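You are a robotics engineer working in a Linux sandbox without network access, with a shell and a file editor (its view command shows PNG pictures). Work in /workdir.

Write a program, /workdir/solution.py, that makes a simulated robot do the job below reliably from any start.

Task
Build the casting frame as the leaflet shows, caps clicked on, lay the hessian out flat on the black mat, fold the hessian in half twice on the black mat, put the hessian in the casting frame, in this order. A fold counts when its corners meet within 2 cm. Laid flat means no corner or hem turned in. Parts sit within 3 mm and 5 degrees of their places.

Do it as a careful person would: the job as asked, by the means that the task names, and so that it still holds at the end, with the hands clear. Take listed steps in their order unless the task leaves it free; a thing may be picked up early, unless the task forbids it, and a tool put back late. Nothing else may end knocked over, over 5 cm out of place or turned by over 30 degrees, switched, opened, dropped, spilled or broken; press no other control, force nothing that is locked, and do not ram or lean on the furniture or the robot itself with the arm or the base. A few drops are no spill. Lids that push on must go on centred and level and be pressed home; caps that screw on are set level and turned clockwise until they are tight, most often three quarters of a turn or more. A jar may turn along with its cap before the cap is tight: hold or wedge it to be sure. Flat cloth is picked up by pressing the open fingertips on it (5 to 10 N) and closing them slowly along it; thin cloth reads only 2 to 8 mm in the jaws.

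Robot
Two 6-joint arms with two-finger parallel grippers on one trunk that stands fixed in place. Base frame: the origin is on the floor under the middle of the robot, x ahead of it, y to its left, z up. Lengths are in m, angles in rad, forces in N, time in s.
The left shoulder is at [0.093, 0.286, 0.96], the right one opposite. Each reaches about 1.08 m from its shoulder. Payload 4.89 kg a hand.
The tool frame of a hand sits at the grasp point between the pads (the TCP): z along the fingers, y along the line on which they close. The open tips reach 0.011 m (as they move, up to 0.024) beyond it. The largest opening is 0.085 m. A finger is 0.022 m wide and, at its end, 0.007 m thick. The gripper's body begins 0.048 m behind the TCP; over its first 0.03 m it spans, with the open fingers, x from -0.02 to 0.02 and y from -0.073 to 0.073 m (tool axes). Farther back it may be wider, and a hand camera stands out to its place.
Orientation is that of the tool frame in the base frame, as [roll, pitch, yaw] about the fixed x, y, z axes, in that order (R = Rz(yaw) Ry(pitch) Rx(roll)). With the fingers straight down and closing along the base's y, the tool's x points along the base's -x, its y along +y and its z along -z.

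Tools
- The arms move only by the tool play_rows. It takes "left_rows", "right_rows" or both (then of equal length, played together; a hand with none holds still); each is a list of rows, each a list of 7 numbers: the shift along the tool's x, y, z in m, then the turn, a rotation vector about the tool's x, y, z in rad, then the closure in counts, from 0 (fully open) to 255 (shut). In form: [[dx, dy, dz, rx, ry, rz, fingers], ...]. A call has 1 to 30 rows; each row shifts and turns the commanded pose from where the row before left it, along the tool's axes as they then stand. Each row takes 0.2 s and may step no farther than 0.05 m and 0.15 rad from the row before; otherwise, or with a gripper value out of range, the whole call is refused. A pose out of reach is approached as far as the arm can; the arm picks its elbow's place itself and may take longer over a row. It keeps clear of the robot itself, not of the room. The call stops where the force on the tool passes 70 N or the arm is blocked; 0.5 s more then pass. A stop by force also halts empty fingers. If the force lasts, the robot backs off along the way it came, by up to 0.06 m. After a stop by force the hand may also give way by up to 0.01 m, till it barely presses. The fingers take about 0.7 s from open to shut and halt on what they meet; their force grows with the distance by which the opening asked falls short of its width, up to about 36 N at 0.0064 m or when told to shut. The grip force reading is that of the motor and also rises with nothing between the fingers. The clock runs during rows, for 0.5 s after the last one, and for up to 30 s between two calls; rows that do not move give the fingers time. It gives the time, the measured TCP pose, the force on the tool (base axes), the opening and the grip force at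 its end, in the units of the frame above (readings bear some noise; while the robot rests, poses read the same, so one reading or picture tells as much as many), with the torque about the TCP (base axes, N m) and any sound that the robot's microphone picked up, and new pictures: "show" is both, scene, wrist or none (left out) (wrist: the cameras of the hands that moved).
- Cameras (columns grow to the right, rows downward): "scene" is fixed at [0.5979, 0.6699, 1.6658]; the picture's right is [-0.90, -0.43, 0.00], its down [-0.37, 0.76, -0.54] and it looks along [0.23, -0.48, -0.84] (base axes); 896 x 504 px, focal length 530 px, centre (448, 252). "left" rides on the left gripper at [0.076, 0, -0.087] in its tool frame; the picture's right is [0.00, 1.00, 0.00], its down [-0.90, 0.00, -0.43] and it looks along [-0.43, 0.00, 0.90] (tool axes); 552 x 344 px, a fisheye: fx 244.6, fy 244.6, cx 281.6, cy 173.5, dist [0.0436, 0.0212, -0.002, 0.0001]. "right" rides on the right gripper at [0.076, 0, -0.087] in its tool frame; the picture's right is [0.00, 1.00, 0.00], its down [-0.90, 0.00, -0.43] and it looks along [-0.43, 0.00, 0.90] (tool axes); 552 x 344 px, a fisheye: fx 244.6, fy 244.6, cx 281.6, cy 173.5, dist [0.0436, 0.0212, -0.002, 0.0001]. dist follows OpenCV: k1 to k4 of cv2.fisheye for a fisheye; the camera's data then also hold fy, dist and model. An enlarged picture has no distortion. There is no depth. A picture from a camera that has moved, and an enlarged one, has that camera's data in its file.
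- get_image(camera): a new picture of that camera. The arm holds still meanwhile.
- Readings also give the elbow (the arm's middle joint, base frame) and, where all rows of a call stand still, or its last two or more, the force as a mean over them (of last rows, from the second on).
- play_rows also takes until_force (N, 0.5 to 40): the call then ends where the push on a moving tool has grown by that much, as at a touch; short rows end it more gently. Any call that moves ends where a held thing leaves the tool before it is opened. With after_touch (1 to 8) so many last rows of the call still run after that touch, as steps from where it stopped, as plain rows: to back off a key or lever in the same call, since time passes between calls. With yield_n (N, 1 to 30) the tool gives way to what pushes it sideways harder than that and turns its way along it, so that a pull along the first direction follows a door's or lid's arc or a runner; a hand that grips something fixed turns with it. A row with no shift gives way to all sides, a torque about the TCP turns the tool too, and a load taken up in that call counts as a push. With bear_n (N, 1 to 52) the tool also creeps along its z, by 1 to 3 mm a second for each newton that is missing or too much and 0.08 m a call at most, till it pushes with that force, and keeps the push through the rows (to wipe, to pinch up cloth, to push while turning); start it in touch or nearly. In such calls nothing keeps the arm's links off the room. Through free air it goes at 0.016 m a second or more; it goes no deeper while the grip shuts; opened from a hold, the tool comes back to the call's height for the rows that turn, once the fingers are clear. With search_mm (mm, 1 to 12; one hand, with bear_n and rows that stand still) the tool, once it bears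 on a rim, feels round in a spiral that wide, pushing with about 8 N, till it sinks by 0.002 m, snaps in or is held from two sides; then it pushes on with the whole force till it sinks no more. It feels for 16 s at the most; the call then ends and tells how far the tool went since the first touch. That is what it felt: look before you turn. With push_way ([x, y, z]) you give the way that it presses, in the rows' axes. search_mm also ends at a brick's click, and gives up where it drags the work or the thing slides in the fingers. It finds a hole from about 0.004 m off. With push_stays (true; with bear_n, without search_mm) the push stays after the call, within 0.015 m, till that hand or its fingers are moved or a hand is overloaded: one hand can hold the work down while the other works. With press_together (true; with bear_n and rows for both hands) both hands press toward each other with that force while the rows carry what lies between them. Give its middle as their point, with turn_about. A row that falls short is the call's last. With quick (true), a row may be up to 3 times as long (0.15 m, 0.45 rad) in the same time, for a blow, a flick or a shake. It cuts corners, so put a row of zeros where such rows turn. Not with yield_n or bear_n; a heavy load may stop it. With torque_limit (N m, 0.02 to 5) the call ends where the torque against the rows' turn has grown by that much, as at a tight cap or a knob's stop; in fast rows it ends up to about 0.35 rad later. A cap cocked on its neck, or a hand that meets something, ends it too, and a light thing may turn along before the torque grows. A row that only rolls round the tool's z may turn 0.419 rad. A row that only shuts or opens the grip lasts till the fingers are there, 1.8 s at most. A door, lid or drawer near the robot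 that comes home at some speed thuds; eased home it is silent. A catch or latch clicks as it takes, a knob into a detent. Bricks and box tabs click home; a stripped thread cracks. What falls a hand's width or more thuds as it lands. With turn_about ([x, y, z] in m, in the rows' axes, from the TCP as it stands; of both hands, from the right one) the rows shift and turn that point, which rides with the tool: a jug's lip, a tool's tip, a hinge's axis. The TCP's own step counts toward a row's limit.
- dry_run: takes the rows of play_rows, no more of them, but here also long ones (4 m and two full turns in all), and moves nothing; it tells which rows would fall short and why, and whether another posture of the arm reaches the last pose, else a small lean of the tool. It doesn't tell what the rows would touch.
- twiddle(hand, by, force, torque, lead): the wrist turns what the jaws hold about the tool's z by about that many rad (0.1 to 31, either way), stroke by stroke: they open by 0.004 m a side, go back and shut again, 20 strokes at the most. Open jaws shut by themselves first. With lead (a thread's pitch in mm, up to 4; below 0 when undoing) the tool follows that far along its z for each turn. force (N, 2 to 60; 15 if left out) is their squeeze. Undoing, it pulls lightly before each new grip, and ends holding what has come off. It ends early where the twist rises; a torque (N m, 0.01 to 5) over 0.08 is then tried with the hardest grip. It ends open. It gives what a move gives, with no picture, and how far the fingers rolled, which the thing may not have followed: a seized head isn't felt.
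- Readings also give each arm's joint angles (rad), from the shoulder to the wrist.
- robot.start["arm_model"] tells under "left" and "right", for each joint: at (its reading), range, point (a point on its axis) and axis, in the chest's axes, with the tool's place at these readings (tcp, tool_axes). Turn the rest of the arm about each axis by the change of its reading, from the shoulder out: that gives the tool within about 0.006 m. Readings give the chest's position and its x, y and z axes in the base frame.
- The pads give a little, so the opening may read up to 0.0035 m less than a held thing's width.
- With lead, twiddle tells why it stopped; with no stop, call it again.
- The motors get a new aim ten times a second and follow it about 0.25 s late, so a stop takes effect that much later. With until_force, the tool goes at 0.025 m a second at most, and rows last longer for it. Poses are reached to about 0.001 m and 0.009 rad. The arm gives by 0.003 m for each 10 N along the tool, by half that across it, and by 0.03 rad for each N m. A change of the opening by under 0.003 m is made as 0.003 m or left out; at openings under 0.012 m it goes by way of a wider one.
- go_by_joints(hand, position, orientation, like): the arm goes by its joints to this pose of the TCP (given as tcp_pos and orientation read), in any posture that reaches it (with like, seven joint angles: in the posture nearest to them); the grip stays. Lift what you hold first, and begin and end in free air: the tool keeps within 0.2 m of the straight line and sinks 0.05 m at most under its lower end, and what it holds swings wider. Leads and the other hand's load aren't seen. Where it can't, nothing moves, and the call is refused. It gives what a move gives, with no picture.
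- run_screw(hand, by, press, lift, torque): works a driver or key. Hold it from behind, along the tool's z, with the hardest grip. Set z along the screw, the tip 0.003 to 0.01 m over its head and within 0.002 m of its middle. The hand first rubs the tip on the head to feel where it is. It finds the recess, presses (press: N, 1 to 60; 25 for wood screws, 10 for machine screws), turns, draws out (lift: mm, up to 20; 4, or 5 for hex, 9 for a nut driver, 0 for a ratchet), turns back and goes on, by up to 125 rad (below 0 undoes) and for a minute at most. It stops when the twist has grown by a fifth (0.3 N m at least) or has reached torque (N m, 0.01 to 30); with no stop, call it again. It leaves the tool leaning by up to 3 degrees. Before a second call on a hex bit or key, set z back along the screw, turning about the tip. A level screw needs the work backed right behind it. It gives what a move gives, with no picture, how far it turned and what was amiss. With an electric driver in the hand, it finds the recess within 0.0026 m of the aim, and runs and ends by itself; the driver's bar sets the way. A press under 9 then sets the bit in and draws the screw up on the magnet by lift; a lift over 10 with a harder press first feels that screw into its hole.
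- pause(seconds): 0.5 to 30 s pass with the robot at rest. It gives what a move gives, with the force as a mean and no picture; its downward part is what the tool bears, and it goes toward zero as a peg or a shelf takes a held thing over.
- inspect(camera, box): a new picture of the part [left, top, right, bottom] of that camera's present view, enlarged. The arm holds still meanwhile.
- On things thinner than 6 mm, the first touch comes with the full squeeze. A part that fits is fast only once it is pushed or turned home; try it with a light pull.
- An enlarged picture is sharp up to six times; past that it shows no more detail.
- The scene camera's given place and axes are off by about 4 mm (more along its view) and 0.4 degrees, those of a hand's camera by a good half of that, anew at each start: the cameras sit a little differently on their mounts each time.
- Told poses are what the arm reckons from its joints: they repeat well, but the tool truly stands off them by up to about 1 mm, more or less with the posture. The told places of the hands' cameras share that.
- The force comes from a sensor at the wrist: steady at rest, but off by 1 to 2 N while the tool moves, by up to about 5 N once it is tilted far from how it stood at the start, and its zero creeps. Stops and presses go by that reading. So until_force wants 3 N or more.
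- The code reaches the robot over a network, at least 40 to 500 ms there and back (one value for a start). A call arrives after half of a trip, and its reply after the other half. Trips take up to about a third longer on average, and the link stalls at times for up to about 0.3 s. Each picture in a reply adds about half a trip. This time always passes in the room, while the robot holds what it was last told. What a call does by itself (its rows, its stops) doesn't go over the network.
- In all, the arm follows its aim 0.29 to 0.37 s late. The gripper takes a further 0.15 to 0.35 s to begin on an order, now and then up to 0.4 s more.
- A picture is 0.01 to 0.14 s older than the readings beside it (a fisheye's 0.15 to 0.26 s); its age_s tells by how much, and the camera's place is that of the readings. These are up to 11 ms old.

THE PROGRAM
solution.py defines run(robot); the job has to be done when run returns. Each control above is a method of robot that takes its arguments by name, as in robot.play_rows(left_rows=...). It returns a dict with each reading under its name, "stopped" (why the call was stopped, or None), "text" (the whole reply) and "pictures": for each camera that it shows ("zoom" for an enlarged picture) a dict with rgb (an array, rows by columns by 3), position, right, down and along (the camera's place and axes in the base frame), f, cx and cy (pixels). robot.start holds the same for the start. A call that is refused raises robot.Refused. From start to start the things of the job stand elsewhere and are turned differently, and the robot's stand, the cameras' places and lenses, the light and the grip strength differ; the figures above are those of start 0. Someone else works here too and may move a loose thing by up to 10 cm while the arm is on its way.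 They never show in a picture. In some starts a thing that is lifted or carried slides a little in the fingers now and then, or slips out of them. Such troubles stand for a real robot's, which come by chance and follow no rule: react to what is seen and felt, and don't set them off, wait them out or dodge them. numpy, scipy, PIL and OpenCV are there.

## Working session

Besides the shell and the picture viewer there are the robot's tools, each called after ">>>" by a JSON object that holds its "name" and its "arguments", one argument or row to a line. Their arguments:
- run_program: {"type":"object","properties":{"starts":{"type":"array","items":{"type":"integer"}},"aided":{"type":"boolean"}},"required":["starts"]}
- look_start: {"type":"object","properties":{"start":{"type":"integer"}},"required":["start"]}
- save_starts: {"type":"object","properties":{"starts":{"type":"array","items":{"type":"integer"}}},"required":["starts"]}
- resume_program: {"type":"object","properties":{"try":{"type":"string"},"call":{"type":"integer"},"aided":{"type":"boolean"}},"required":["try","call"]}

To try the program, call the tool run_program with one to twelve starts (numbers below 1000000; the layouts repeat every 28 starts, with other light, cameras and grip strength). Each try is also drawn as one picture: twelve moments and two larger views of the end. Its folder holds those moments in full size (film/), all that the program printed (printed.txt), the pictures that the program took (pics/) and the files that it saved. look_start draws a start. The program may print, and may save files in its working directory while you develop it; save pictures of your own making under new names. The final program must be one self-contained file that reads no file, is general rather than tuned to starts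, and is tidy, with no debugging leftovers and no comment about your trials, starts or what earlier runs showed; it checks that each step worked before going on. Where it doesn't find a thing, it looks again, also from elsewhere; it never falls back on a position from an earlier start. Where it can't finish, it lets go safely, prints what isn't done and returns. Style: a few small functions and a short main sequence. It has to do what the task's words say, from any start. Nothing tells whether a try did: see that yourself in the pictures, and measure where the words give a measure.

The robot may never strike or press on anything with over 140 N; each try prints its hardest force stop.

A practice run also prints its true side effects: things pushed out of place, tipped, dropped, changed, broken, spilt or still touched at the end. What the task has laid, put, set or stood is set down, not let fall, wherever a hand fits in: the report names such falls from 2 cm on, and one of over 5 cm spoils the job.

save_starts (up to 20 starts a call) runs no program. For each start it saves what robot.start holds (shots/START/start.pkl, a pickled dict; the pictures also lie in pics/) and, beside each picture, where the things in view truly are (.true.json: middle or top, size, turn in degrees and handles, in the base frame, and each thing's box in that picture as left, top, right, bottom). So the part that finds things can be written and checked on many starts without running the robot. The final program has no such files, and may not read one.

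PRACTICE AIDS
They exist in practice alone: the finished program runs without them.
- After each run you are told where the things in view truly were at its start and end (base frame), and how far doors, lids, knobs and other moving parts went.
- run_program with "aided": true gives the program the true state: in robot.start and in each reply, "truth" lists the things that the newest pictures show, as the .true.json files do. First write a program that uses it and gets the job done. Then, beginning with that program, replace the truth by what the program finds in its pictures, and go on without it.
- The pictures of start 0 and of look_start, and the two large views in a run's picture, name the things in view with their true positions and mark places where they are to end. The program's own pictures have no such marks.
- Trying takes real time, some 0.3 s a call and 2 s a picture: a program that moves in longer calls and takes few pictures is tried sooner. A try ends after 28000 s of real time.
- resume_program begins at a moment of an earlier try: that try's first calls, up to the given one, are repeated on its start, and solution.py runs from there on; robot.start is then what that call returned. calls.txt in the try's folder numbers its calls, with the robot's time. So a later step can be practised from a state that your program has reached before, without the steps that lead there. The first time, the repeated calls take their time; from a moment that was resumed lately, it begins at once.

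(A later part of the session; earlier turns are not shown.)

```bash
cd /workdir; cat src/e_cloth.py
```

```text
# ---------------------------------------------------------------- handling the hessian

MAT_LOOKOUTS = [pose((0.70, 0.0), 1.02), pose((0.66, 0.1), 1.1), pose((0.66, -0.1), 1.1), pose((0.84, 0.0), 1.1)]
Grip = namedtuple('Grip', 'inside outside tilt force draw')     # draw: a first stroke inward that stands a fold up
Corner = namedtuple('Corner', 'tip inward along doubt')         # along: its place on the outline
CORNER_GRIPS = [Grip(0.040, 0.004, 2, 8, 0), Grip(0.044, -0.006, 0, 8, 0)]
FOLD_GRIP = Grip(0.021, 0.014, 4, 5, 0.006)
PACKET_TOP = 0.006      # height of the twice folded hessian's open end
RIGHTWARD = 0.035       # the hessian is laid this far right of the mat's middle, where both hands reach it upright


def find_mat(rig, table):
    def see(picture):
        return see_mat(picture, table + MAT[2]) or []
    park(rig.right)
    return search(rig.left, see, 'black mat', MAT_LOOKOUTS)


def see_on_mat(picture, mat):
    outline = see_hessian(picture, (mat.edge - 0.08, mat.y - 0.24), (mat.near + 0.38, mat.y + 0.195), mat.z + 0.001)
    return [] if outline is None else outline


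def survey(rig, mat, middle=None, height=0.3):
    """The hessian's outline, seen from right above it."""
    def see(picture):
        return see_on_mat(picture, mat)
    middle = np.array((mat.near + MAT[0] / 2, mat.y)) if middle is None else middle
    rise(rig.left, mat.z + 0.13)
    park(rig.right)
    for _ in range(3):
        rig.left.go((camera_over(np.r_[middle, mat.z], mat.z + height, 0), OPEN), still=2)
        outline = see(rig.left.look(150, 150))
        if not len(outline):
            outline = search(rig.left, see, 'hessian', MAT_LOOKOUTS)
        before, middle = middle, (outline.min(0) + outline.max(0)) / 2
        if apart(before, middle) < 0.04:
            break
    note('survey', middle, [(t['own_corners'], t['lies_open'], t['top_z']) for t in truth('hessian')])
    return outline


def holds_cloth(*hands):
    return all(hand.width > 0.0008 for hand in hands)


def carry(rig, *legs, step=0.015, still=1):
    """Moves hands that hold the hessian; raises Slipped if one loses it."""
    if not rig.move(*legs, step=step, still=still) or not holds_cloth(*legs[0]):
        raise Slipped


def touch(rig, spots, opening):
    """Sets the fingertips down on the cloth at {hand: pose}."""
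    if not rig.move({hand: (shifted(at, (0, 0, 0.065)), opening) for hand, at in spots.items()},
                    {hand: shifted(at, (0, 0, 0.025)) for hand, at in spots.items()}, still=1):
        raise Slipped
    for hand, at in spots.items():
        hand.feel(shifted(at, (0, 0, -0.016)))


def pinch(rig, hands, force, drift=(0, 0)):
    """Presses the open fingertips on the cloth and closes them along it; tells whether they hold it."""
    if not rig.move({hand: (shifted(hand.pose, drift), 0) for hand in hands}, jaw=0.003, still=2, bear_n=force):
        rig.move({hand: (None, 0) for hand in hands}, still=2)
    rig.move({hand: shifted(hand.pose, (0, 0, 0.004)) for hand in hands}, still=1)
    note('pinch', *hands)
    return holds_cloth(*hands)


def pinch_edge(hand, mat, point, inward, yaw, grip):
    """Pinches at an edge: one finger stands inside it and the other sweeps in toward it."""
    way, opening = heading(inward), grip.inside + grip.outside
    at = pose(point + way * (grip.inside - opening / 2), mat.z + 0.001, yaw, grip.tilt * way)
    touch(hand.rig, {hand: backed(at, TIP)}, opening)
    if grip.draw:
        hand.go(shifted(hand.pose, grip.draw * way), step=0.002, still=1, bear_n=grip.force)
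    return pinch(hand.rig, [hand], grip.force, way * opening / 2)


def flat_corners(rig, mat, outline):
    """The outline's corners; a second view tells how far each stands off the mat, as the tip of a fold does."""
    rig.left.go(shifted(rig.left.pose, (-0.07, 0.07)), still=2)
    other = see_on_mat(rig.left.look(172, 172), mat)
    other = other if len(other) else outline
    def raised(i):
        return apart(np.roll(outline, 20 - i, 0)[:40, None], other).min(1).max()
    corners = [Corner(outline[i], inward, i / 1000, raised(i) + 0.0002 * max(0, abs(angle - 92) - 12))
               for i, inward, angle in sharp_corners(outline) if outline[i, 0] > mat.edge + 0.005]
    return sorted(corners, key=lambda corner: corner.doubt)


def hem_ends(corners, outline, held):
    """The two corners, for the left and the right hand, that are likeliest the ends of one hem; or None.

    Corners that last hung free are truer than those at the places where the hessian was held.
    """
    def doubt(pair):
        arcs = np.array([1, -1]) * (pair[1].along - pair[0].along) % (len(outline) / 1000)
        return np.abs(arcs - HESSIAN.mean()).min() + sum(
            8 * end.doubt + 0.12 * any(apart(end.tip, place) < 0.08 for place in held) for end in pair)
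    pairs = [(left, right) for left, right in itertools.permutations(corners, 2)
             if apart(left.tip, right.tip) > 0.18 and left.tip[1] > right.tip[1] + 0.07]
    note('pairs', [(p[0].tip.round(2), p[1].tip.round(2), round(doubt(p), 3)) for p in sorted(pairs, key=doubt)[:3]])
    return min(pairs, key=doubt, default=None)


def take_corner(hand, mat, corner, turn):
    """Pinches a corner so that the wrist can then make a turn; gives the yaw after it."""
    yaw = nearest(corner.inward - 90, np.clip(-70 * hand.side - turn / 2, -60, 55))
    if hand.go(pose(corner.tip + (0, 0.08 * hand.side), mat.z + 0.14, yaw), pose(corner.tip, mat.z + 0.12, yaw)):
        for grip in (CORNER_GRIPS * 2)[hand.side > 0:]:
            if pinch_edge(hand, mat, corner.tip, corner.inward, yaw, grip):
                return yaw + turn
            hand.grip(0.03)
    raise Slipped


def smooth_off(rig, outward):
    """Sets the held corners down and strokes them out as the jaws open; outward is {hand: direction}."""
    for hand in outward:
        hand.feel(shifted(hand.pose, (0, 0, -0.02)))
    rig.move({hand: (shifted(hand.pose, 0.022 * way), 0.044) for hand, way in outward.items()}, jaw=0.003, bear_n=5, still=1)
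    rig.move(*[{hand: shifted(hand.pose, (*out * way, up)) for hand, way in outward.items()}
               for out, up in ((0, 0.008), (0.035, 0.008), (0.035, 0.05))], step=0.012)


def shake_out(hand, mat, yaw):
    """Lifts the hessian in one hand and lays it down along the mat, which brings out its corners."""
    def held(y, z):
        return {hand: pose((mat.near + 0.15, mat.y + y * hand.side), mat.z + z, yaw)}
    carry(hand.rig, {hand: shifted(hand.pose, (0, 0, max(0, mat.z + 0.22 - hand.pose[2])))}, held(-0.15, 0.42), step=0.025, still=4)
    carry(hand.rig, *[held(*at) for at in ((-0.14, 0.37), (-0.08, 0.33), (0, 0.25), (0.07, 0.16), (0.11, 0.08), (0.125, 0.033))])
    smooth_off(hand.rig, {hand: heading(90 * hand.side)})


def let_go(rig, mat):
    """Lays down on the mat whatever cloth a hand still holds aloft, and takes the hands away."""
    hands = sorted((rig.left, rig.right), key=holds_cloth, reverse=True)
    aloft = [hand for hand in hands if hand.opening < 0.003 and holds_cloth(hand) and hand.pose[2] > mat.z + 0.06][:1]
    for hand in hands:
        if hand not in aloft:
            hand.grip(max(hand.width, 0.025))
            park(hand)
    for hand in aloft:
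        with suppress(Slipped):
            shake_out(hand, mat, hand.pose[3])
        park(hand)


def spread(rig, mat, left, right, middle):
    """Lifts the hessian by two corners, draws their hem taut and lays it down, the same face up; gives where it was held."""
    hem = bearing(right.tip - left.tip)
    away = np.sign((middle - left.tip) @ heading(hem + 90))
    inward = {hand: -hand.side * (90 - 45 * away) for hand in (rig.right, rig.left)}
    yaws = {hand: take_corner(hand, mat, corner, nearest(inward[hand] - corner.inward, -90 - hem, 360))
            for hand, corner in ((rig.right, right), (rig.left, left))}
    def held(x, z, span):
        return {hand: pose((mat.near + 0.148 + away * x, mat.y - RIGHTWARD + hand.side * span / 2), mat.z + z, yaw)
                for hand, yaw in yaws.items()}
    high = held(0, 0.33, 0.18)
    carry(rig, {hand: np.r_[((2 * hand.pose + at) / 3)[:2], mat.z + 0.18, ((hand.pose + at) / 2)[3:]] for hand, at in high.items()},
          high, step=0.025)
    rig.move(held(0, 0.33, 0.34), step=0.003, until_force=4.5)
    span = apart(rig.left.pose, rig.right.pose) - 0.006
    note('taut', span, *yaws)
    carry(rig, held(0.192, 0.29, span), step=0.02, still=4)
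    carry(rig, *[held(x, z, span) for x, z in ((0.187, 0.26), (0.127, 0.238), (0.067, 0.208), (0, 0.163), (-0.058, 0.113),
                                               (-0.088, 0.068), (-0.098, 0.033))], step=0.014)
    smooth_off(rig, {hand: -heading(way) for hand, way in inward.items()})
    return list(held(-0.11, 0, span + 0.02).values())


def tug(rig, mat, corners, shifts):
    """Presses on corners and draws them along the mat; shifts is {hand: (corner's index, shift)}."""
    inward = {hand: unit(corners.mean(0) - corners[i]) for hand, (i, _) in shifts.items()}
    spots = {hand: pose(corners[i] + 0.025 * inward[hand], mat.z + TIP, -90 * hand.side) for hand, (i, _) in shifts.items()}
    rig.move({hand: (shifted(at, (0, 0.03 * hand.side, 0.1)), 0) for hand, at in spots.items()},
             {hand: shifted(at, (0, 0, 0.006)) for hand, at in spots.items()}, still=1)
    rig.move(dict.fromkeys(spots), still=6, bear_n=5)
    note('press', *spots)
    rig.move({hand: shifted(hand.pose, by) for hand, (_, by) in shifts.items()}, step=0.003, bear_n=5, still=2)
    note('drawn', *spots)
    rig.move({hand: shifted(hand.pose, (0, 0, 0.05)) for hand in spots})


def square_up(rig, mat, outline):
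    """Draws the nearly flat hessian smooth toward the robot, then tugs it till its diagonals are alike."""
    corners = quadrangle(outline)
    tug(rig, mat, corners, {hand: (i, (min(mat.near + 0.008 - corners[i, 0], -0.004), 0.002 * hand.side))
                            for i, hand in enumerate((rig.left, rig.right))})
    for left in range(3, -1, -1):
        outline = survey(rig, mat)
        corners = quadrangle(outline)
        ways = [unit(corners[i] - corners[i - 2]) for i in (0, 3)]
        skew = np.ptp(outline @ ways[1]) - np.ptp(outline @ ways[0]) + 0.002
        note('skew', skew, diag_truth())
        if abs(skew) < 0.005 or not left or not is_oblong(outline, HESSIAN, 0.02, 0.02):
            return outline
        shift = (0.003 + abs(skew) / 2) * ways[int(skew < 0)]
        tug(rig, mat, corners, {rig.left: (0 if skew > 0 else 3, shift), rig.right: (2 if skew > 0 else 1, -shift)})


def lay_out(rig, mat):
    """Lays the hessian out flat on the mat; gives its corners."""
    held = []
    for _ in range(4 * TRIES):
        outline = survey(rig, mat)
        if is_oblong(outline, HESSIAN, 0.03, 0.03):
            outline = square_up(rig, mat, outline)
            if is_oblong(outline, HESSIAN, 0.01, 0.01):
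                return quadrangle(outline)
        corners = flat_corners(rig, mat, outline)
        ends, held = hem_ends(corners, outline, held), []
        note('corners', [(c.tip.round(3), round(c.doubt, 4)) for c in corners]); gp('lay')
        park(rig.left)
        try:
            if ends:
                held = spread(rig, mat, *ends, outline.mean(0))
            else:
                hand = rig.left if corners[0].tip[1] > mat.y else rig.right
                shake_out(hand, mat, take_corner(hand, mat, corners[0], nearest(-90 * hand.side - corners[0].inward, 0, 360)))
        except Slipped:
            note('SLIPPED lay')
            let_go(rig, mat)
    raise Stuck('the hessian would not lie flat')


def fold_lengthwise(rig, mat, corners):
    """Lifts the hessian by its middle line and lays it down doubled, its near end a little over the table's edge."""
    near, far = corners[:2].mean(0), corners[2:].mean(0)
    yaw, hands = bearing(far - near), (rig.left, rig.right)
    spots = {hand: pose(end + 0.028 * hand.side * heading(yaw), mat.z + TIP, yaw) for hand, end in zip(hands, (near, far))}
    rig.left.go(shifted(spots[rig.left], (-0.03, 0.06, 0.12)))
    rig.right.go(shifted(spots[rig.right], (-0.03, -0.12, 0.12)))
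    for _ in range(3):
        touch(rig, spots, 0.05)
        pinch(rig, list(spots), 8)
        spots = {hand: at for hand, at in spots.items() if not holds_cloth(hand)}
        if not spots:
            break
    else:
        raise Slipped
    span, y = apart(rig.left.pose, rig.right.pose), mat.y - 0.08
    def held(x, dy, z, lean=0):
        return {hand: pose((x + span * (hand is rig.right), y + dy), mat.z + z, 0, (0, lean)) for hand in hands}
    x, x_edge = mat.near + 0.04, mat.edge + 0.001
    carry(rig, {hand: shifted(hand.pose, (0, 0, 0.12)) for hand in hands}, held(x, 0.14, 0.153), still=2)
    carry(rig, held(x, 0.13, 0.133), held(x, 0.08, 0.093, 10), held(x, 0.03, 0.055, 25), held(x, 0.01, 0.033, 35), held(x, 0, 0.031, 35))
    carry(rig, held(x_edge, 0, 0.031, 35), step=0.012)
    rig.move({hand: (None, 0.025) for hand in hands}, still=2)
    rig.move(held(x_edge, -0.03, 0.058, 35), held(x_edge, -0.03, 0.12))
    size = extent(corners) * (1, 0.5)
    outline = survey(rig, mat, np.array((mat.edge + 0.11, y + 0.08)), 0.26)
    if not is_oblong(outline, size, 0.012, 0.03):
        raise Slipped
    return quadrangle(outline)


def in_a_row(hands, middle, z, span, lean, turn=0):
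    """Poses with the fingertips of one or both hands on a line across, leaning away from the robot; two wrists are splayed."""
    poses = {}
    for hand in hands:
        yaw, out = -90 * hand.side, hand.side * (len(hands) - 1)
        tool = Rotation.from_euler('xyz', (-12 * out, -lean, turn), degrees=True).as_matrix() @ axes(pose((0, 0), 0, yaw))
        poses[hand] = pose_with((middle[0], middle[1] + out * span / 2, z) - TIP * tool[:, 2], tool, yaw)
    return poses


def take_by_faces(rig, mat, hands, y, span, lean, turn=0):
    """Closes the jaws on cloth that overhangs the table's edge, one finger under and one over it; gives where."""
    place = np.array((mat.edge - 0.008, y))
    around = in_a_row(hands, place + (0.007 + 0.03 * heading(lean)[0], 0), mat.z - 0.003, span, lean, turn)
    rig.move({hand: (at, 0.06) for hand, at in in_a_row(hands, place - (0.06, 0), mat.z + 0.13, span + 0.1, 40).items()},
             {hand: backed(at, 0.055) for hand, at in around.items()}, still=1)
    rig.move(around, step=0.015, still=1)
    rig.move({hand: (at, 0.002) for hand, at in in_a_row(hands, place, mat.z + 0.001, span, lean, turn).items()},
             dict.fromkeys(hands, (None, 0)), jaw=0.006, still=2)
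    note('faces', *hands)
    return place


def even_up(hand, mat, end, way):
    """Draws the packet's upper half along a bearing till it ends where the lower half does.

    Seen low from behind, the upper half's end stands out even where it falls short.
    """
    for _ in range(4):
        hand.go((camera_over(np.r_[end, mat.z], mat.z + 0.09, way, -40), OPEN), still=2)
        outline = see_hessian(hand.look(), end - 0.09, end + 0.09, mat.z + PACKET_TOP)
        if outline is None:
            break
        along, across = ((outline - end) @ spin(way)[:2, :2]).T
        excess = np.median(along[(np.abs(across) < 0.045) & (along > -0.06)])
        note('excess', excess); gp('even')
        if abs(excess) < 0.005:
            return
        touch(hand.rig, {hand: pose(end - 0.045 * heading(way), mat.z + 0.02, way)}, 0.055)
        hand.go(shifted(hand.pose, -excess * heading(way)), step=0.003, still=1, bear_n=4)
        rise(hand, mat.z + 0.07)
    raise Slipped


def see_packet(rig, mat, middle, size):
    """The corners of the twice folded hessian."""
    outline = survey(rig, mat, middle, 0.19)
    if not is_oblong(outline, size, 0.015, 0.02):
        raise Slipped
    return quadrangle(outline)


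def fold_across(rig, mat, corners, length):
    """Takes the strip's overhanging end and lays it over onto the far end; gives the packet's corners."""
    far, span, hands = corners[2:].mean(0), extent(corners)[1] - 0.036, (rig.left, rig.right)
    start = take_by_faces(rig, mat, hands, corners[:2, 1].mean(), span, 68)
    end = far - (start[0] - far[0] + length + 0.024, -0.004)
    carry(rig, *[in_a_row(hands, start + part * (end - start), mat.z + z, span, lean) for part, z, lean in
                 ((0.07, 0.031, 62), (0.25, 0.066, 45), (0.5, 0.086, 20), (0.75, 0.071, -5), (0.92, 0.046, -15), (1, 0.025, -18))],
          step=0.012)
    rig.move({hand: (shifted(hand.pose, (0.008, 0)), 0.016) for hand in hands}, still=2)
    rig.move({hand: shifted(hand.pose, (0.03, 0, -0.008)) for hand in hands}, step=0.006, still=1)
    rig.move(in_a_row(hands, far, mat.z + 0.1, span + 0.06, 0))
    park(rig.right)
    even_up(rig.left, mat, far, 0)
    return see_packet(rig, mat, far - (0.065, 0), extent(corners) * (0.5, 1))


def press_fold(hand, mat, corners):
    """Presses the packet's last fold flat with the open fingertips."""
    along = corners[0] - corners[1]
    at = pose(corners[0] - 0.055 * unit(along) + 0.018 * heading(bearing(along) - 90), mat.z + 0.02, bearing(along) - 90)
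    hand.go((shifted(at, (0, 0, 0.06)), OPEN), shifted(at, (0, 0, 0.03)))
    hand.go(at, step=0.008, still=1)
    hand.go(None, still=6, bear_n=12)
    note('pressed', hand)
    rise(hand, mat.z + 0.09)


def slide_to_edge(rig, mat, corners):
    """Draws the packet by its last fold round a quarter turn, till its hems overhang the table's edge; gives its corners."""
    hand, fold, inward = rig.left, corners[:2].mean(0), bearing(corners[0] - corners[1]) - 90
    hand.go(pose(fold, mat.z + 0.14, inward - 90))
    if not pinch_edge(hand, mat, fold, inward, inward - 90, FOLD_GRIP):
        raise Slipped
    G(rig, 'pinched')
    start, radius = hand.pose, hand.pose[0] - mat.edge - 0.033
    carry(rig, *[{hand: pose(start[:2] + radius * (heading(90 + turn) - (0, 1)), start[2], turn - 90)} for turn in range(10, 91, 10)],
          step=0.012)
    G(rig, 'dragged')
    hand.go((shifted(hand.pose, (0, -0.006)), 0.02), still=2)
    hand.go(shifted(hand.pose, (0, -0.004, 0.05)), step=0.015)
    dragged = quadrangle(survey(rig, mat, hand.pose[:2] + (0, 0.05), 0.19))
    gp('released')
    park(hand)
    even_up(rig.right, mat, dragged[[0, 3]].mean(0), bearing(dragged[0] - dragged[1]))
    return see_packet(rig, mat, dragged.mean(0), extent(corners))


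def put_in_frame(rig, mat, corners, frame):
    """Takes the packet by its overhanging hems and lays it in the frame."""
    hand = rig.left
    near, far = corners[:2].mean(0), corners[2:].mean(0)
    turn = np.clip(bearing(far - near), -20, 20)
    start = take_by_faces(rig, mat, [hand], near[1] + 0.006 + (mat.edge - 0.008 - near[0]) * np.tan(np.radians(turn)), 0, 85, turn)
    G(rig, 'gripped')
    carry(rig, *[in_a_row([hand], start + x * heading(turn), mat.z + z, 0, lean, turn)
                 for x, z, lean in ((0.008, 0.035, 62), (0.043, 0.095, 25), (0.078, 0.15, 0), (0.09, 0.21, 0))])
    def held(x, height, lean=0):
        return in_a_row([hand], on_frame(frame, x, 0.006, 0), frame.table + INLAY_TOP + height, 0, lean)
    carry(rig, held(0.078, 0.195), step=0.02, still=4)
    G(rig, 'hang')
    carry(rig, *[held(*at) for at in ((0.078, 0.115), (0.058, 0.1), (0.028, 0.086), (-0.002, 0.064, 8), (-0.024, 0.038, 16), (-0.037, 0.014, 20))],
          step=0.012)
    G(rig, 'down')
    hand.go((shifted(hand.pose, (-0.006, 0)), 0.018), still=2)
    hand.go(shifted(hand.pose, (-0.012, 0, 0.02)), shifted(hand.pose, (-0.02, 0, 0.1)), step=0.012)
    hand.go((camera_over(np.r_[frame.centre, mat.z], mat.z + 0.2, 0), OPEN), still=2)
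    outline = see_hessian(hand.look(130, 130), frame.centre - INLAY, frame.centre + INLAY, frame.table + INLAY_TOP + 0.005)
    if outline is None or not is_oblong(outline, extent(corners), 0.012, 0.015):
        raise Slipped
```

```bash
cd /workdir; cat src/b_see.py
```

```text
# ---------------------------------------------------------------- finding the frame's parts

# hole: from the middle; tongue: below the top; redness and darkest: against the base's wood; contrast: against the table
Fence = namedtuple('Fence', 'name length hole tongue redness darkest contrast')
LONG = Fence('long fence', 0.248, 0.108, 0.018, (0.13, 0.55), -3, 0.2)
SHORT = Fence('short fence', 0.218, 0.093, 0.0, (-0.36, -0.07), -0.75, 0.4)
THICK, TALL, TONGUE = 0.018, 0.036, 0.026           # a fence's section, and the length of a tongue
CAP = 0.018                                         # a cap's width and height
INLAY = np.array([0.097, 0.082])                    # half the size of the blue inlay
INLAY_TOP, BASE_TOP, PIN_TOP = 0.019, 0.018, 0.066  # above the table
Frame = namedtuple('Frame', 'centre yaw table wood')    # wood: the shades of the base's rim


def inlay_outline(picture, z):
    """The outline of the blue patch that has the inlay's size, or None."""
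    rgb = cv2.GaussianBlur(picture['rgb'].astype(np.float32), (0, 0), 0.9)
    for outline in blobs(rgb[..., 2] > rgb[..., 0], 3000) + blobs(shades(picture)[..., 1] > 0.12, 3000):
        size = sorted(cv2.minAreaRect(np.float32(on_plane(picture, outline, z)[:, :2]))[1], reverse=True)
        if np.abs(size / (2 * INLAY) - 1).max() < 0.2:
            return outline[::max(1, len(outline) // 200)]
    return None


def inlay_guess(picture, outline, z):
    centre, size, yaw = cv2.minAreaRect(np.float32(on_plane(picture, outline, z)[:, :2]))
    return np.array([*centre, z, nearest(yaw + 90 * (size[1] > size[0]), 0)])


def fit_inlay(views, guess):
    """From (picture, outline) pairs: the inlay's x, y, z and yaw, the error of the camera's mount, the misfit."""
    def misfit(p):
        local = [(on_plane(remounted(picture, p[4:]), outline, p[2]) - p[:3]) @ spin(p[3]) for picture, outline in views]
        return 1000 * np.r_[(np.abs(np.vstack(local)[:, :2]) - INLAY).max(1), p[4:7], 0.6 * p[7:]]
    best = least_squares(misfit, np.r_[guess, np.zeros(6)], loss='soft_l1', x_scale=np.r_[[1e-3] * 3, 0.1, [1e-3] * 6])
    return best.x[:4], best.x[4:], np.percentile(np.abs(best.fun), 80) / 1000


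def rim_shades(pictures, inlay):
    """The shades of the bare wood round the inlay."""
    rim = [[(side * (INLAY[0] + 0.012), y, 0) for y in np.linspace(-0.06, 0.06, 9)] for side in (1, -1)]
    points = inlay[:3] + np.array(rim) @ spin(inlay[3]).T
    return np.nanmedian([sample(picture, shades(picture), points) for picture in pictures], (0, 1, 2))


def standing_edges(kind, gap):
    """For each edge of a fence's top, points just inside and just outside it; the origin is the top's middle."""
    run, edges = np.linspace(-1, 1, 24), []
    for sign in (1, -1):
        ring = np.array([*heading(172 * run), 0 * run]).T
        edges += [[np.c_[run * (kind.length / 2 - TONGUE), 0 * run + sign * (THICK / 2 + d), 0 * run] for d in (-gap, gap)],
                  [np.c_[0 * run + sign * (kind.length / 2 + d), run * 0.006, 0 * run - kind.tongue] for d in (-gap, gap)],
                  [ring * (0.0037 - d) + (sign * kind.hole, 0, -kind.tongue) for d in (-gap, gap)]]
    return np.array(edges)


def fallen_edges(kind, gap):
    """The same for a fence on its side, its top toward -y: the sides, the tongues' ends and the shoulders."""
    run, edges = np.linspace(-1, 1, 24), []
    tongues = TALL / 4 if kind.tongue else -TALL / 4
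    for sign in (1, -1):
        edges += [[np.c_[run * (kind.length / 2 - TONGUE), 0 * run + sign * (TALL / 2 + d), 0 * run] for d in (-gap, gap)]]
        edges += [[np.c_[0 * run + sign * (end + d), y + run * 0.006, 0 * run] for d in (-gap, gap)]
                  for end, y in ((kind.length / 2, tongues), (kind.length / 2 - TONGUE, -tongues))]
    return np.array(edges)


def edge_steps(picture, image, edges, origins, turns):
    """For fences at several places: the image's mean step from outside to inside across each edge."""
    points = origins[:, None] + edges.reshape(-1, 3) @ turns.swapaxes(1, 2)
    values = sample(picture, image, points).reshape(len(points), *edges.shape)
    return np.nan_to_num(values[:, :, 0] - values[:, :, 1]).mean(2)


def fit_fence(picture, kind, middle, turn, spread, edges=standing_edges):
    """Lays a fence on the picture's edges, starting from its upper face's middle and its axes.

    Gives the shift (m) and the turn (degrees) in those axes, which spread limits, and the steps in
    colour across the three pairs of edges.
    """
    def steps(moves, gap):
        turns = turn @ Rotation.from_rotvec(moves[:, 3:], degrees=True).as_matrix()
        return edge_steps(picture, image, edges(kind, gap), middle + moves[:, :3] @ turn.T, turns)
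    image, random = shades(picture), np.random.default_rng(0)
    pixel = np.linalg.norm(middle - picture['position']) / picture['f']
    trials = random.uniform(-1, 1, (3000, 6)) * spread
    for gap in np.geomspace(0.0025, max(0.0004, 0.8 * pixel), 9):
        elite = trials[np.argsort(-np.sqrt(np.linalg.norm(steps(trials, gap), axis=-1)) @ np.tile([2, 1, 1], 2))[:40]]
        trials = elite[random.integers(20, size=500)] + 0.6 * np.subtract(*elite[random.integers(40, size=(2, 500))])
    best = np.median(elite, 0)
    return best, steps(best[None], 0.002)[0].reshape(2, 3, 3).swapaxes(0, 1)


def fit_level(picture, kind, middle, yaw, spread, edges):
    """x, y and yaw of a level fence whose upper face's middle is near a point, and the steps across its edges."""
    move, steps = fit_fence(picture, kind, middle, spin(yaw), (*spread[:2], 0, 0, 0, spread[2]), edges)
    return np.array([*(middle + spin(yaw) @ move[:3])[:2], yaw + move[5]]), steps


def strips(mask, grid, length, beyond, beside, least):
    """Middles and yaws of the mask's strips of a length; what goes on beyond or beside one counts against it."""
    def kernel(yaw):
        along, across, _ = np.abs(plane_grid((0, 0), 0.15, 0, grid[1, 0, 0] - grid[0, 0, 0]) @ spin(yaw)).transpose(2, 0, 1)
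        parts = ((1, (across < 0.007) & (along < length / 2)),
                 (-beyond, (across < 0.007) & (np.abs(along - length / 2 - 0.016) < 0.009)),
                 (-beside, (np.abs(across - 0.034) < 0.004) & (along < length / 2)))
        return np.float32(sum(weight * part / part.sum() for weight, part in parts))
    yaws = np.arange(-150, 30, 2.0)
    scores = np.array([cv2.filter2D(np.float32(mask), -1, kernel(yaw)) for yaw in yaws])
    while scores.max() > least:
        turn, row, column = np.unravel_index(scores.argmax(), scores.shape)
        note('strip', scores.max(), grid[row, column], yaws[turn]) if beside else 0
        along, across, _ = np.abs((grid - grid[row, column]) @ spin(yaws[turn])).transpose(2, 0, 1)
        scores[:, (along < 0.15) & (across < 0.017 + beside * 0.02)] = 0
        yield grid[row, column], yaws[turn]


def fence_shades(picture, frame, z):
    """A level grid of points in view, and their redness and light against the base's wood."""
    grid = plane_grid(on_plane(picture, (276, 250), z), 0.42, z, 0.002)
    redness, _, light = cv2.split(np.nan_to_num(sample(picture, shades(picture), grid) - frame.wood, nan=-5))
    return grid, redness, light


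def see_fences(picture, kind, frame):
    """x, y and yaw of the fences of a kind that stand on the table."""
    grid, redness, light = fence_shades(picture, frame, frame.table + TALL)
    ridge = cv2.morphologyEx(light, cv2.MORPH_TOPHAT, disc(15)) > kind.contrast
    found = []
    for middle, yaw in strips(ridge & (redness > kind.redness[0]) & (redness < kind.redness[1]), grid, kind.length, 0.25, 0, 0.55):
        fence, steps = fit_level(picture, kind, middle, yaw, (0.022, 0.006, 3), standing_edges)
        sides, ends, holes = steps[..., 2]
        if min(sides.min(), ends.max(), holes.max()) > 0.22:
            found.append(fence)
    return found


def see_strays(picture, kind, frame):
    """x, y and yaw of what has the colour and the length of a kind of fence, however it lies; the likeliest first."""
    grid, redness, light = fence_shades(picture, frame, frame.table + (THICK + TALL) / 2)
    mask = (redness > kind.redness[0]) * (redness < kind.redness[1]) * np.clip(light - kind.darkest, 0, 1)
    found = []
    for middle, yaw in strips(mask, grid, kind.length - 0.01, 0.6, 0.5, 0.73):
        along, across, _ = np.abs((grid - middle) @ spin(yaw)).transpose(2, 0, 1)
        dx, dy, x, y = cv2.fitLine(np.float32(grid[(mask > 0.7) & (along < 0.085) & (across < 0.028)][:, :2]), cv2.DIST_L2, 0, 0.001, 0.001).ravel()
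        found.append(np.array([x, y, nearest(bearing((dx, dy)), yaw)], float))
    return found


def on_its_side(picture, kind, stray, table):
    """x, y and yaw of a stray fence if it lies flat on its side, or None."""
    def plainness(fit):
        sides, ends, shoulders = fit[1][..., 2]
        return min(sides.max(), *ends, *shoulders)
    best = max((fit_level(picture, kind, np.r_[stray[:2], table + THICK], stray[2] + turn, (0.015, 0.015, 5), fallen_edges)
                for turn in (0, 180)), key=plainness)
    note('on its side', best[0], best[1][..., 2].ravel())
    return best[0] if plainness(best) > 0.25 else None


def see_caps(picture, z):
    """The middles of the red caps, taken to lie at a height."""
    redness = shades(picture)[..., 0]
    found = []
    for outline in blobs(cv2.morphologyEx(np.uint8(redness > 0.72), cv2.MORPH_OPEN, disc(3)), 25):
        pixel, size, _ = cv2.minAreaRect(outline)
        middle = on_plane(picture, pixel, z)
        size = np.array(size) / picture['f'] * ((middle - picture['position']) @ picture['along'])
        if 0.8 * CAP < size.min() and size.max() < 1.9 * CAP and 1 < outline.min() and outline.max() < len(redness) - 2:
            found.append(middle)
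    return found
```

```bash
cd /workdir; cat src/c_frame.py
```

```text
# ---------------------------------------------------------------- building the frame

LOOKOUTS = [pose((0.84, 0.22), 1.12, 0, (8, 0)), pose((0.70, 0.38), 1.10), pose((0.74, 0.0), 1.10),
            pose((0.78, 0.50), 1.08, -90), pose((0.80, 0.15), 1.05, -130)]
TRAVEL = 0.13           # height of the TCP over the table on the way
REACH = 1.12            # from an arm's root to the farthest thing that it takes
TRIES = 5
GIVE = np.array([0.00012, 0.00012, 0, 0, 0, 1.2])       # how far a hand yields for each N and N m


def rise(hand, z):
    if hand.pose[2] < z:
        hand.shift(0, 0, z - hand.pose[2])


def park(hand):
    """Takes a hand up and out to its own side."""
    aside = pose((0.6, 0.36 * hand.side), 1.0, -30 * hand.side)
    if apart(hand.pose, aside) > 0.01:
        rise(hand, 0.88)
        hand.go(pose((hand.pose[0] * 0.8 + 0.12, 0.27 * hand.side), max(hand.pose[2], 0.95), hand.pose[3]), (aside, OPEN))


def search(hand, see, what, lookouts=LOOKOUTS):
    """Looks from one place after another till see(picture) gives something."""
    for lookout in lookouts:
        hand.go((lookout, OPEN), still=1)
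        found = see(hand.look(172, 172))
        if len(found):
            return found
    raise Unseen(f'no {what} is to be seen')


def camera_over(point, z, yaw, tilt=0):
    """The pose from which the upper middle of the hand's picture falls on a point."""
    at = pose(point, z, yaw, -tilt * heading(yaw))
    camera, gaze = at[:3] + axes(at) @ CAMERA, axes(at) @ (-0.26, 0, 0.97)
    return shifted(at, (point[:3] - camera - gaze * (point[2] - camera[2]) / gaze[2])[:2])


def find_frame(hand, z=0.76):
    """Measures the base from several sides; the same pictures tell how the camera sits on the hand."""
    def see(picture):
        outline = inlay_outline(picture, z)
        return [] if outline is None else inlay_guess(picture, outline, z)
    for _ in range(TRIES):
        guess, views = search(hand, see, 'base', LOOKOUTS[1:]), []
        for yaw, height, tilt in ((60, 0.19, 12), (0, 0.17, 0), (-40, 0.24, -10), (-90, 0.19, 8), (-150, 0.17, 0)):
            hand.go(camera_over(guess, z + height, yaw, tilt), still=2)
            picture = hand.look(130, 130)
            views += [(picture, outline) for outline in [inlay_outline(picture, z)] if outline is not None]
        if len(views) >= 4:
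            inlay, error, misfit = fit_inlay(views, guess)
            note('frame', inlay, error * 1000, misfit)
            if misfit < 0.0012:
                hand.mount_error += error
                return Frame(inlay[:2], inlay[3], inlay[2] - INLAY_TOP, rim_shades([picture for picture, _ in views], inlay))
    raise Stuck('the base could not be measured')


def on_frame(frame, x, y, height):
    return np.r_[frame.centre, frame.table] + spin(frame.yaw) @ (x, y, height)


def loose(things, hand, frame):
    """Those of the things that are off the base and within the hand's reach, the nearest first."""
    def off_base(point):
        return np.any(np.abs((point[:2] - frame.centre) @ spin(frame.yaw)[:2, :2]) > INLAY + 0.03)
    return sorted((thing for thing in things if off_base(thing) and apart(thing, hand.root) < REACH), key=lambda thing: thing[0])


def close_in(hand, see, thing, lookout):
    """Looks at a thing from nearby till it is seen where it was expected; gives it, or None."""
    for _ in range(TRIES):
        hand.go(*lookout(thing), still=2)
        seen = see(hand.look())
        if not seen:
            return None
        before, thing = thing, min(seen, key=lambda other: apart(other, thing))
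        note('closer', thing)
        if apart(thing, before) < 0.008:
            return thing
    return None


def grasp(hand, at, opening, width):
    """Goes along the fingers to a pose and shuts them on a part; tells whether it is in the jaws."""
    hand.go((backed(at, 0.06), opening))
    hand.settle(backed(at, 0.032))
    if not hand.feel(at, 6):
        hand.grip(0, jaw=0.004)
        note('gripped', hand)
        if hand.holds(width):
            return True
        hand.grip(opening, jaw=0.004)
    hand.go(backed(at, 0.075))
    return False


def set_down(hand, at, table):
    """Lowers the held part onto the table and lets go."""
    rise(hand, table + TRAVEL)
    hand.go(shifted(at, (0, 0, hand.pose[2] - at[2])), shifted(at, (0, 0, 0.05)), step=0.03)
    hand.feel(shifted(at, (0, 0, -0.015)), 8)
    note('set down', hand)
    hand.grip(hand.width + 0.02, jaw=0.004)
    rise(hand, table + TRAVEL)


def staging(frame, offset, height):
    """The pose for standing a fence beyond the base, where an upright hand reaches it."""
    across = nearest(frame.yaw + 90, -60)
    return pose(on_frame(frame, 0.172, 0, 0)[:2] - offset * heading(across), frame.table + height, across)


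def lift_clear(hand, stray, frame):
    """Takes a fence however it lies and lays it down in the open; tells whether the jaws got it."""
    at = pose(stray, frame.table + TIP, nearest(stray[2], -60))
    hand.go((shifted(at, (0, 0, 0.14)), 0.052), shifted(at, (0, 0, 0.09)), still=1)
    hand.feel(at)
    hand.shift(0, 0, 0.003)
    hand.grip(0, jaw=0.004)
    note('lift clear', hand)
    held = hand.width > THICK / 2
    if not held:
        hand.grip(0.052)
    hand.shift(0, 0, 0.1, step=0.015)
    if held:
        set_down(hand, staging(frame, 0, TIP), frame.table)
    return held


def drag_clear(hand, stray, frame):
    """Presses the open fingertips on a fence and draws it into the open."""
    def pressing(middle, yaw):
        at = hand.reachable(pose(middle[:2] + 0.012 * unit(middle[:2] - hand.root[:2]), frame.table + THICK + 0.02, yaw), 0.01)
        return backed(pose(middle[:2] + 0.0005 * at[4:], frame.table + THICK, yaw, at[4:]), 0.016)
    start, goal = pressing(stray, nearest(stray[2] - 90, 0)), pressing(staging(frame, 0, 0), frame.yaw)
    hand.go((shifted(start, (0, 0, 0.11)), 0.07), shifted(start, (0, 0, 0.05)), still=1)
    hand.feel(shifted(start, (0, 0, -0.015)))
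    note('pressing', hand)
    hand.go(shifted(goal, (0, 0, hand.pose[2] - start[2])), step=0.005, turn=2, bear_n=5, still=1)
    note('dragged', hand)
    rise(hand, frame.table + TRAVEL)


def hand_over(rig, frame):
    """Passes a fence that the left hand holds on its side to the right hand, which stands it beside the base."""
    left, right = rig.left, rig.right
    spot = on_frame(frame, -0.01, -0.168, TALL)
    middle = spot + (0, 0, 0.075)
    giving = backed(pose(middle[:2] + (0.04, 0), middle[2], 0, (0, -45)), 0.014)
    taking = backed(pose(middle[:2] - (0.03, 0), middle[2], 0, (0, 45)), 0.018)
    rise(left, frame.table + TRAVEL)
    left.go(shifted(giving, (0, 0, 0.03)), giving, step=0.03, still=1)
    right.go((backed(taking, 0.2), 0.05))
    taken = left.holds(TALL) and grasp(right, taking, 0.05, THICK)
    G(rig, 'handover'); note('handover', left, right)
    if taken:
        left.grip(0.06, jaw=0.006)
        left.go(backed(giving, 0.08), shifted(backed(giving, 0.08), (0, 0.12, 0.06)))
        if right.holds(THICK):
            set_down(right, pose(spot[:2] - (0.03, 0), spot[2], 0), frame.table)
    park(right)
    if left.holds(TALL):
        set_down(left, pose(spot[:2] + (0.04, 0), frame.table + TIP, 0), frame.table)


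def stand_up(rig, kind, frame, fitted):
    """Does the next thing toward standing up a fence that has fallen; fitted: (place, yaw) of those on their pins."""
    def see(picture):
        def is_fitted(stray, place, yaw):
            ends = stray[:2] + np.outer((-0.08, 0.08), heading(stray[2]))
            seen_at = on_plane(picture, project(picture, place), frame.table + TALL)
            return np.abs((ends - seen_at[:2]) @ heading(yaw + 90)).max() < 0.016
        return [stray for stray in see_strays(picture, kind, frame)
                if apart(stray, hand.root) < REACH and not any(is_fitted(stray, *seat) for seat in fitted)]
    hand = rig.left
    stray = search(hand, see, kind.name)[0]
    hand.go(camera_over(np.r_[stray[:2], frame.table], frame.table + 0.2, nearest(stray[2], -10)), still=2)
    picture = hand.look()
    stray = next((other for other in see(picture) if apart(other, stray) < 0.03), stray)
    lying = on_its_side(picture, kind, stray, frame.table)
    note('stray', stray, lying, [(t['centre'], t['yaw'], t['tilt']) for t in truth(kind.name)])
    if lying is not None:
        stray, at = lying, pose(lying[:2] + 0.04 * heading(lying[2]), frame.table + TIP, nearest(lying[2], 0, 360))
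        if hand.slack(at) > 0.008 and abs(at[3]) < 135:
            hand.go(shifted(at, (0, 0, 0.12)))
            if grasp(hand, at, TALL + 0.014, TALL):
                return hand_over(rig, frame)
    if hand.slack(pose(stray, frame.table + TIP)) < 0.008 or not lift_clear(hand, stray, frame):
        drag_clear(hand, stray, frame)


def fence_grip(hand, fence, kind, table):
    """How far from its middle a fence is taken, and the pose and opening, tipped over it as far as the reach needs."""
    for offset, most in ((kind.hole - CAMERA[0], 30), (0.06, 60)):
        top = fence[:2] - offset * heading(fence[2])
        outward = heading(fence[2] + 90) * np.sign(heading(fence[2] + 90) @ (top - hand.root[:2]))
        for tilt in range(most):
            cos, sin = heading(tilt)
            depth = 0.022 * cos ** 2
            excess = (depth + THICK / 2 * sin) * sin / cos
            at = pose(top, table + TALL, fence[2], tilt * outward)
            at = backed(shifted(at, -excess / 2 * np.r_[cos * outward, sin]), TIP - depth)
            if hand.slack(at) > 0.009:
                return offset, at, THICK * cos + excess + 0.008
    raise Stuck(f'a {kind.name} is out of reach')


def take_fence(hand, kind, frame):
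    """Takes the nearest standing fence of a kind; gives how far from its middle, or None if that failed."""
    def see(picture):
        return loose(see_fences(picture, kind, frame), hand, frame)
    def over(fence):
        hover = backed(fence_grip(hand, fence, kind, frame.table)[1], 0.075)
        return shifted(hover, (0, 0, max(0, frame.table + TRAVEL - hover[2]))), hover
    fence = close_in(hand, see, search(hand, see, kind.name)[0], over)
    if fence is None:
        return None
    offset, at, opening = fence_grip(hand, fence, kind, frame.table)
    return offset if grasp(hand, at, opening, THICK) else None


def fence_in_hand(hand, kind, offset):
    """How far the held fence's middle lies from the TCP along the fence; None if it is not seen there."""
    at, turn = hand.pose, axes(hand.pose) @ np.diag([-1.0, 1, -1])
    move, steps = fit_fence(hand.look(100, 100), kind, at[:3] + turn @ (offset, 0, -0.003), turn, (0.02, 0.0015, 0.01, 0, 0, 0))
    _, ends, holes = np.linalg.norm(steps, axis=-1)
    note('in hand', move[:3] * 1000, np.linalg.norm(steps, axis=-1).ravel(), hand.width, [(t['centre'], t['tilt']) for t in truth(kind.name)])
    return offset + move[0] if hand.holds(THICK) and ends.max() > 0.45 and holes.max() > 0.2 else None


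def jiggle(hand, radius, **options):
    """Spirals out round the hand's place and comes back."""
    at = hand.pose
    hand.go(*[shifted(at, min(1, angle / 450) * radius * heading(angle)) for angle in range(90, 811, 45)], at, still=2, **options)


def thread(hand, kind, entry, floor, outward):
    """Lowers the held fence over its pins step by step, yielding sideways.

    An end that catches on a pin's top is jiggled onto it; one that catches lower down is drawn off the other fence.
    """
    hand.go(None, still=3)
    free, jiggles, shifts = hand.load, 0, 0
    for _ in range(100):
        load, at = hand.load - free, hand.pose
        pitching = load[3:5] @ heading(at[3] + 90)
        note('thread', hand)
        if at[2] < floor or not hand.holds(THICK) or max(jiggles, shifts) > 8:
            break
        if np.hypot(*load[:2]) > 3 or abs(load[5]) > 0.2:
            hand.shift(*(load * GIVE)[[0, 1, 2, 5]], still=2)
        elif load[2] < 2.5 and abs(pitching) < 0.16:
            hand.shift(0, 0, -0.0018, still=2)
        elif at[2] > entry - 0.006:
            jiggle(hand, 0.0018 + 0.0003 * jiggles)
            jiggles += 1
            note('caught')
        elif kind is LONG:
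            break
        else:
            aside = 0.0012 * np.sign(pitching) * heading(at[3]) + 0.0006 * outward
            hand.go(shifted(at, (0, 0, 0.002)), shifted(at, (*aside, 0.002)), still=2)
            shifts += 1
            note('caught low')


def lower_on_pin(hand, home, force):
    """Presses down toward a pose, jiggling where that is not reached; tells whether it was."""
    for radius in (0.002, 0.002, 0.003, 0.004, None):
        hand.feel(shifted(home, (0, 0, -0.012)), force)
        note('down', hand, home[:4])
        if hand.pose[2] < home[2] + 0.003:
            return True
        if radius:
            jiggle(hand, radius, bear_n=6)
            note('jiggled', hand)
    return False


def press_home(hand, kind, place, yaw):
    """Presses both ends of a fence down with the shut fingertips; tells whether they lie at their height."""
    heights = []
    for end in (1, -1):
        at = pose(place[:2] + end * (kind.hole - 0.03) * heading(yaw), place[2] + TIP, yaw)
        hand.go((shifted(at, (0, 0, 0.035)), 0), shifted(at, (0, 0, 0.02)))
        lower_on_pin(hand, at, 15)
        heights.append(hand.pose[2] - at[2])
        rise(hand, at[2] + 0.035)
    note('pressed home', np.array(heights) * 1000, [(t['centre'], t['tilt']) for t in truth(kind.name)])
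    return np.abs(heights).max() < 0.004


def seat_fence(hand, kind, offset, place, yaw, frame):
    """Lowers the held fence onto its two pins, its top's middle to a place; tells whether it is on them."""
    hand.go(pose(place[:2] - offset * heading(yaw), frame.table + TRAVEL, yaw), still=2, step=0.03)
    offset = fence_in_hand(hand, kind, offset)
    if offset is None:
        return False
    home = pose(place[:2] - offset * heading(yaw), place[2] + 0.002, yaw)
    entry, outward = home[2] + PIN_TOP - BASE_TOP - TALL / 2 + kind.tongue, unit(place[:2] - frame.centre)
    hand.settle(shifted(home, (0, 0, entry + 0.008 - home[2])))
    thread(hand, kind, entry, home[2] + 0.005, outward)
    if hand.pose[2] > entry - 0.006 or not hand.holds(THICK):
        return False
    hand.feel(shifted(hand.pose, (0, 0, -0.012)), 6)
    hand.shift(*0.0022 * outward, still=1)
    note('home', hand, home[:4])
    hand.grip(0.032, jaw=0.005)
    rise(hand, place[2] + 0.07)
    if not any(press_home(hand, kind, place, yaw) for _ in range(3)):
        raise Stuck(f'a {kind.name} is jammed on its pins')
    rise(hand, frame.table + TRAVEL)
    return True


def fit_a_fence(rig, kind, place, yaw, frame, fitted):
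    """Brings a fence onto its pins; one that can only be taken with a leaning hand is first stood nearer."""
    hand = rig.left
    for _ in range(3 * TRIES):
        try:
            offset = take_fence(hand, kind, frame)
        except Unseen:
            stand_up(rig, kind, frame, fitted)
            continue
        if offset is None:
            continue
        spot, lean = hand.pose, np.hypot(*hand.pose[4:])
        rise(hand, frame.table + TRAVEL)
        if lean < 28 and hand.holds(THICK) and seat_fence(hand, kind, offset, place, yaw, frame):
            return
        if hand.holds(THICK):
            set_down(hand, spot if lean < 28 else staging(frame, offset, TALL), frame.table)
        else:
            note('LOST', truth(kind.name))
    raise Stuck(f'a {kind.name} would not go on its pins')


def pins(frame):
    """Where the middles of the four caps belong."""
    return [on_frame(frame, x * LONG.hole, y * SHORT.hole, BASE_TOP + TALL + CAP / 2) for x in (1, -1) for y in (-1, 1)]


def cap_yaw(cap, caps, frame):
    """The yaw at which the fingers, coming down beside a cap, stay clearest of the other caps and the base."""
    def room(yaw):
        fingers = [cap[:2] + side * out * heading(yaw + 90) + along * heading(yaw)
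                   for side in (-1, 1) for out in (0.016, 0.028) for along in (-0.011, 0, 0.011)]
        to_base = (np.abs((fingers - frame.centre) @ spin(frame.yaw)[:2, :2]) - INLAY - 0.033).max(1).min()
        return min([0.012, to_base] + [apart(fingers, other).min() - CAP / 2 for other in caps if apart(other, cap) > 0.012])
    return max(range(-135, 45, 15), key=lambda yaw: room(yaw) - 1e-5 * abs(yaw + 90))


def take_cap(hand, frame, edge):
    """Takes a loose cap; tells whether it is in the jaws."""
    def see(picture):
        fitted = on_plane(picture, project(picture, pins(frame)), frame.table + CAP / 2)
        caps[:] = [cap for cap in loose(see_caps(picture, frame.table + CAP / 2), hand, frame)
                   if apart(cap, fitted).min() > 0.012 and cap[0] > edge]
        return caps
    def over(cap):
        yaw = cap_yaw(cap, caps, frame)
        return [pose(cap[:2] + 0.05 * heading(yaw), frame.table + 0.11, yaw)]
    caps = []
    cap = close_in(hand, see, search(hand, see, 'loose cap', LOOKOUTS[1:] + LOOKOUTS[:1])[0], over)
    return cap is not None and grasp(hand, pose(cap, frame.table + 0.004 + TIP, hand.pose[3]), CAP + 0.012, CAP)


def fit_a_cap(hand, pin, frame, edge):
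    for _ in range(2 * TRIES):
        if not take_cap(hand, frame, edge):
            continue
        spot = hand.pose
        rise(hand, frame.table + 0.11)
        home = pose(pin, pin[2] - CAP / 2 + 0.004 + TIP, spot[3])
        hand.go(shifted(home, (0, 0, 0.03)), step=0.03)
        hand.settle(shifted(home, (0, 0, 0.018)))
        note('cap above', hand, [(t['centre'], t['tilt']) for t in truth('pin cap')])
        hand.rig.sounds.clear()
        if hand.holds(CAP) and lower_on_pin(hand, home, 18) and 'snap' in hand.rig.sounds:
            hand.grip(0.03, jaw=0.005)
            rise(hand, frame.table + 0.11)
            return
        note('CAP FAILED', hand, hand.rig.sounds)
        if hand.holds(CAP):
            set_down(hand, spot, frame.table)
    raise Stuck('a cap would not click on')


def build_frame(rig, frame, edge):
    hand = rig.left
    for kind, x, y, yaw in ((LONG, 0, SHORT.hole, frame.yaw), (SHORT, LONG.hole, 0, nearest(frame.yaw + 90, -60))):
        seats = [(on_frame(frame, side * x, side * y, BASE_TOP + TALL), yaw) for side in (-1, 1)]
        for done, seat in enumerate(seats):
            fit_a_fence(rig, kind, *seat, frame, seats[:done])
    for pin in pins(frame):
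        fit_a_cap(hand, pin, frame, edge)
    hand.go((camera_over(on_frame(frame, 0, 0, TALL), frame.table + 0.24, 0), OPEN), still=2)
    caps = see_caps(hand.look(140, 140), pin[2])
    note('caps', [min(apart(cap, pin) for cap in caps) for pin in pins(frame)], [(t['centre'], t['tilt']) for t in truth('pin cap')])
```

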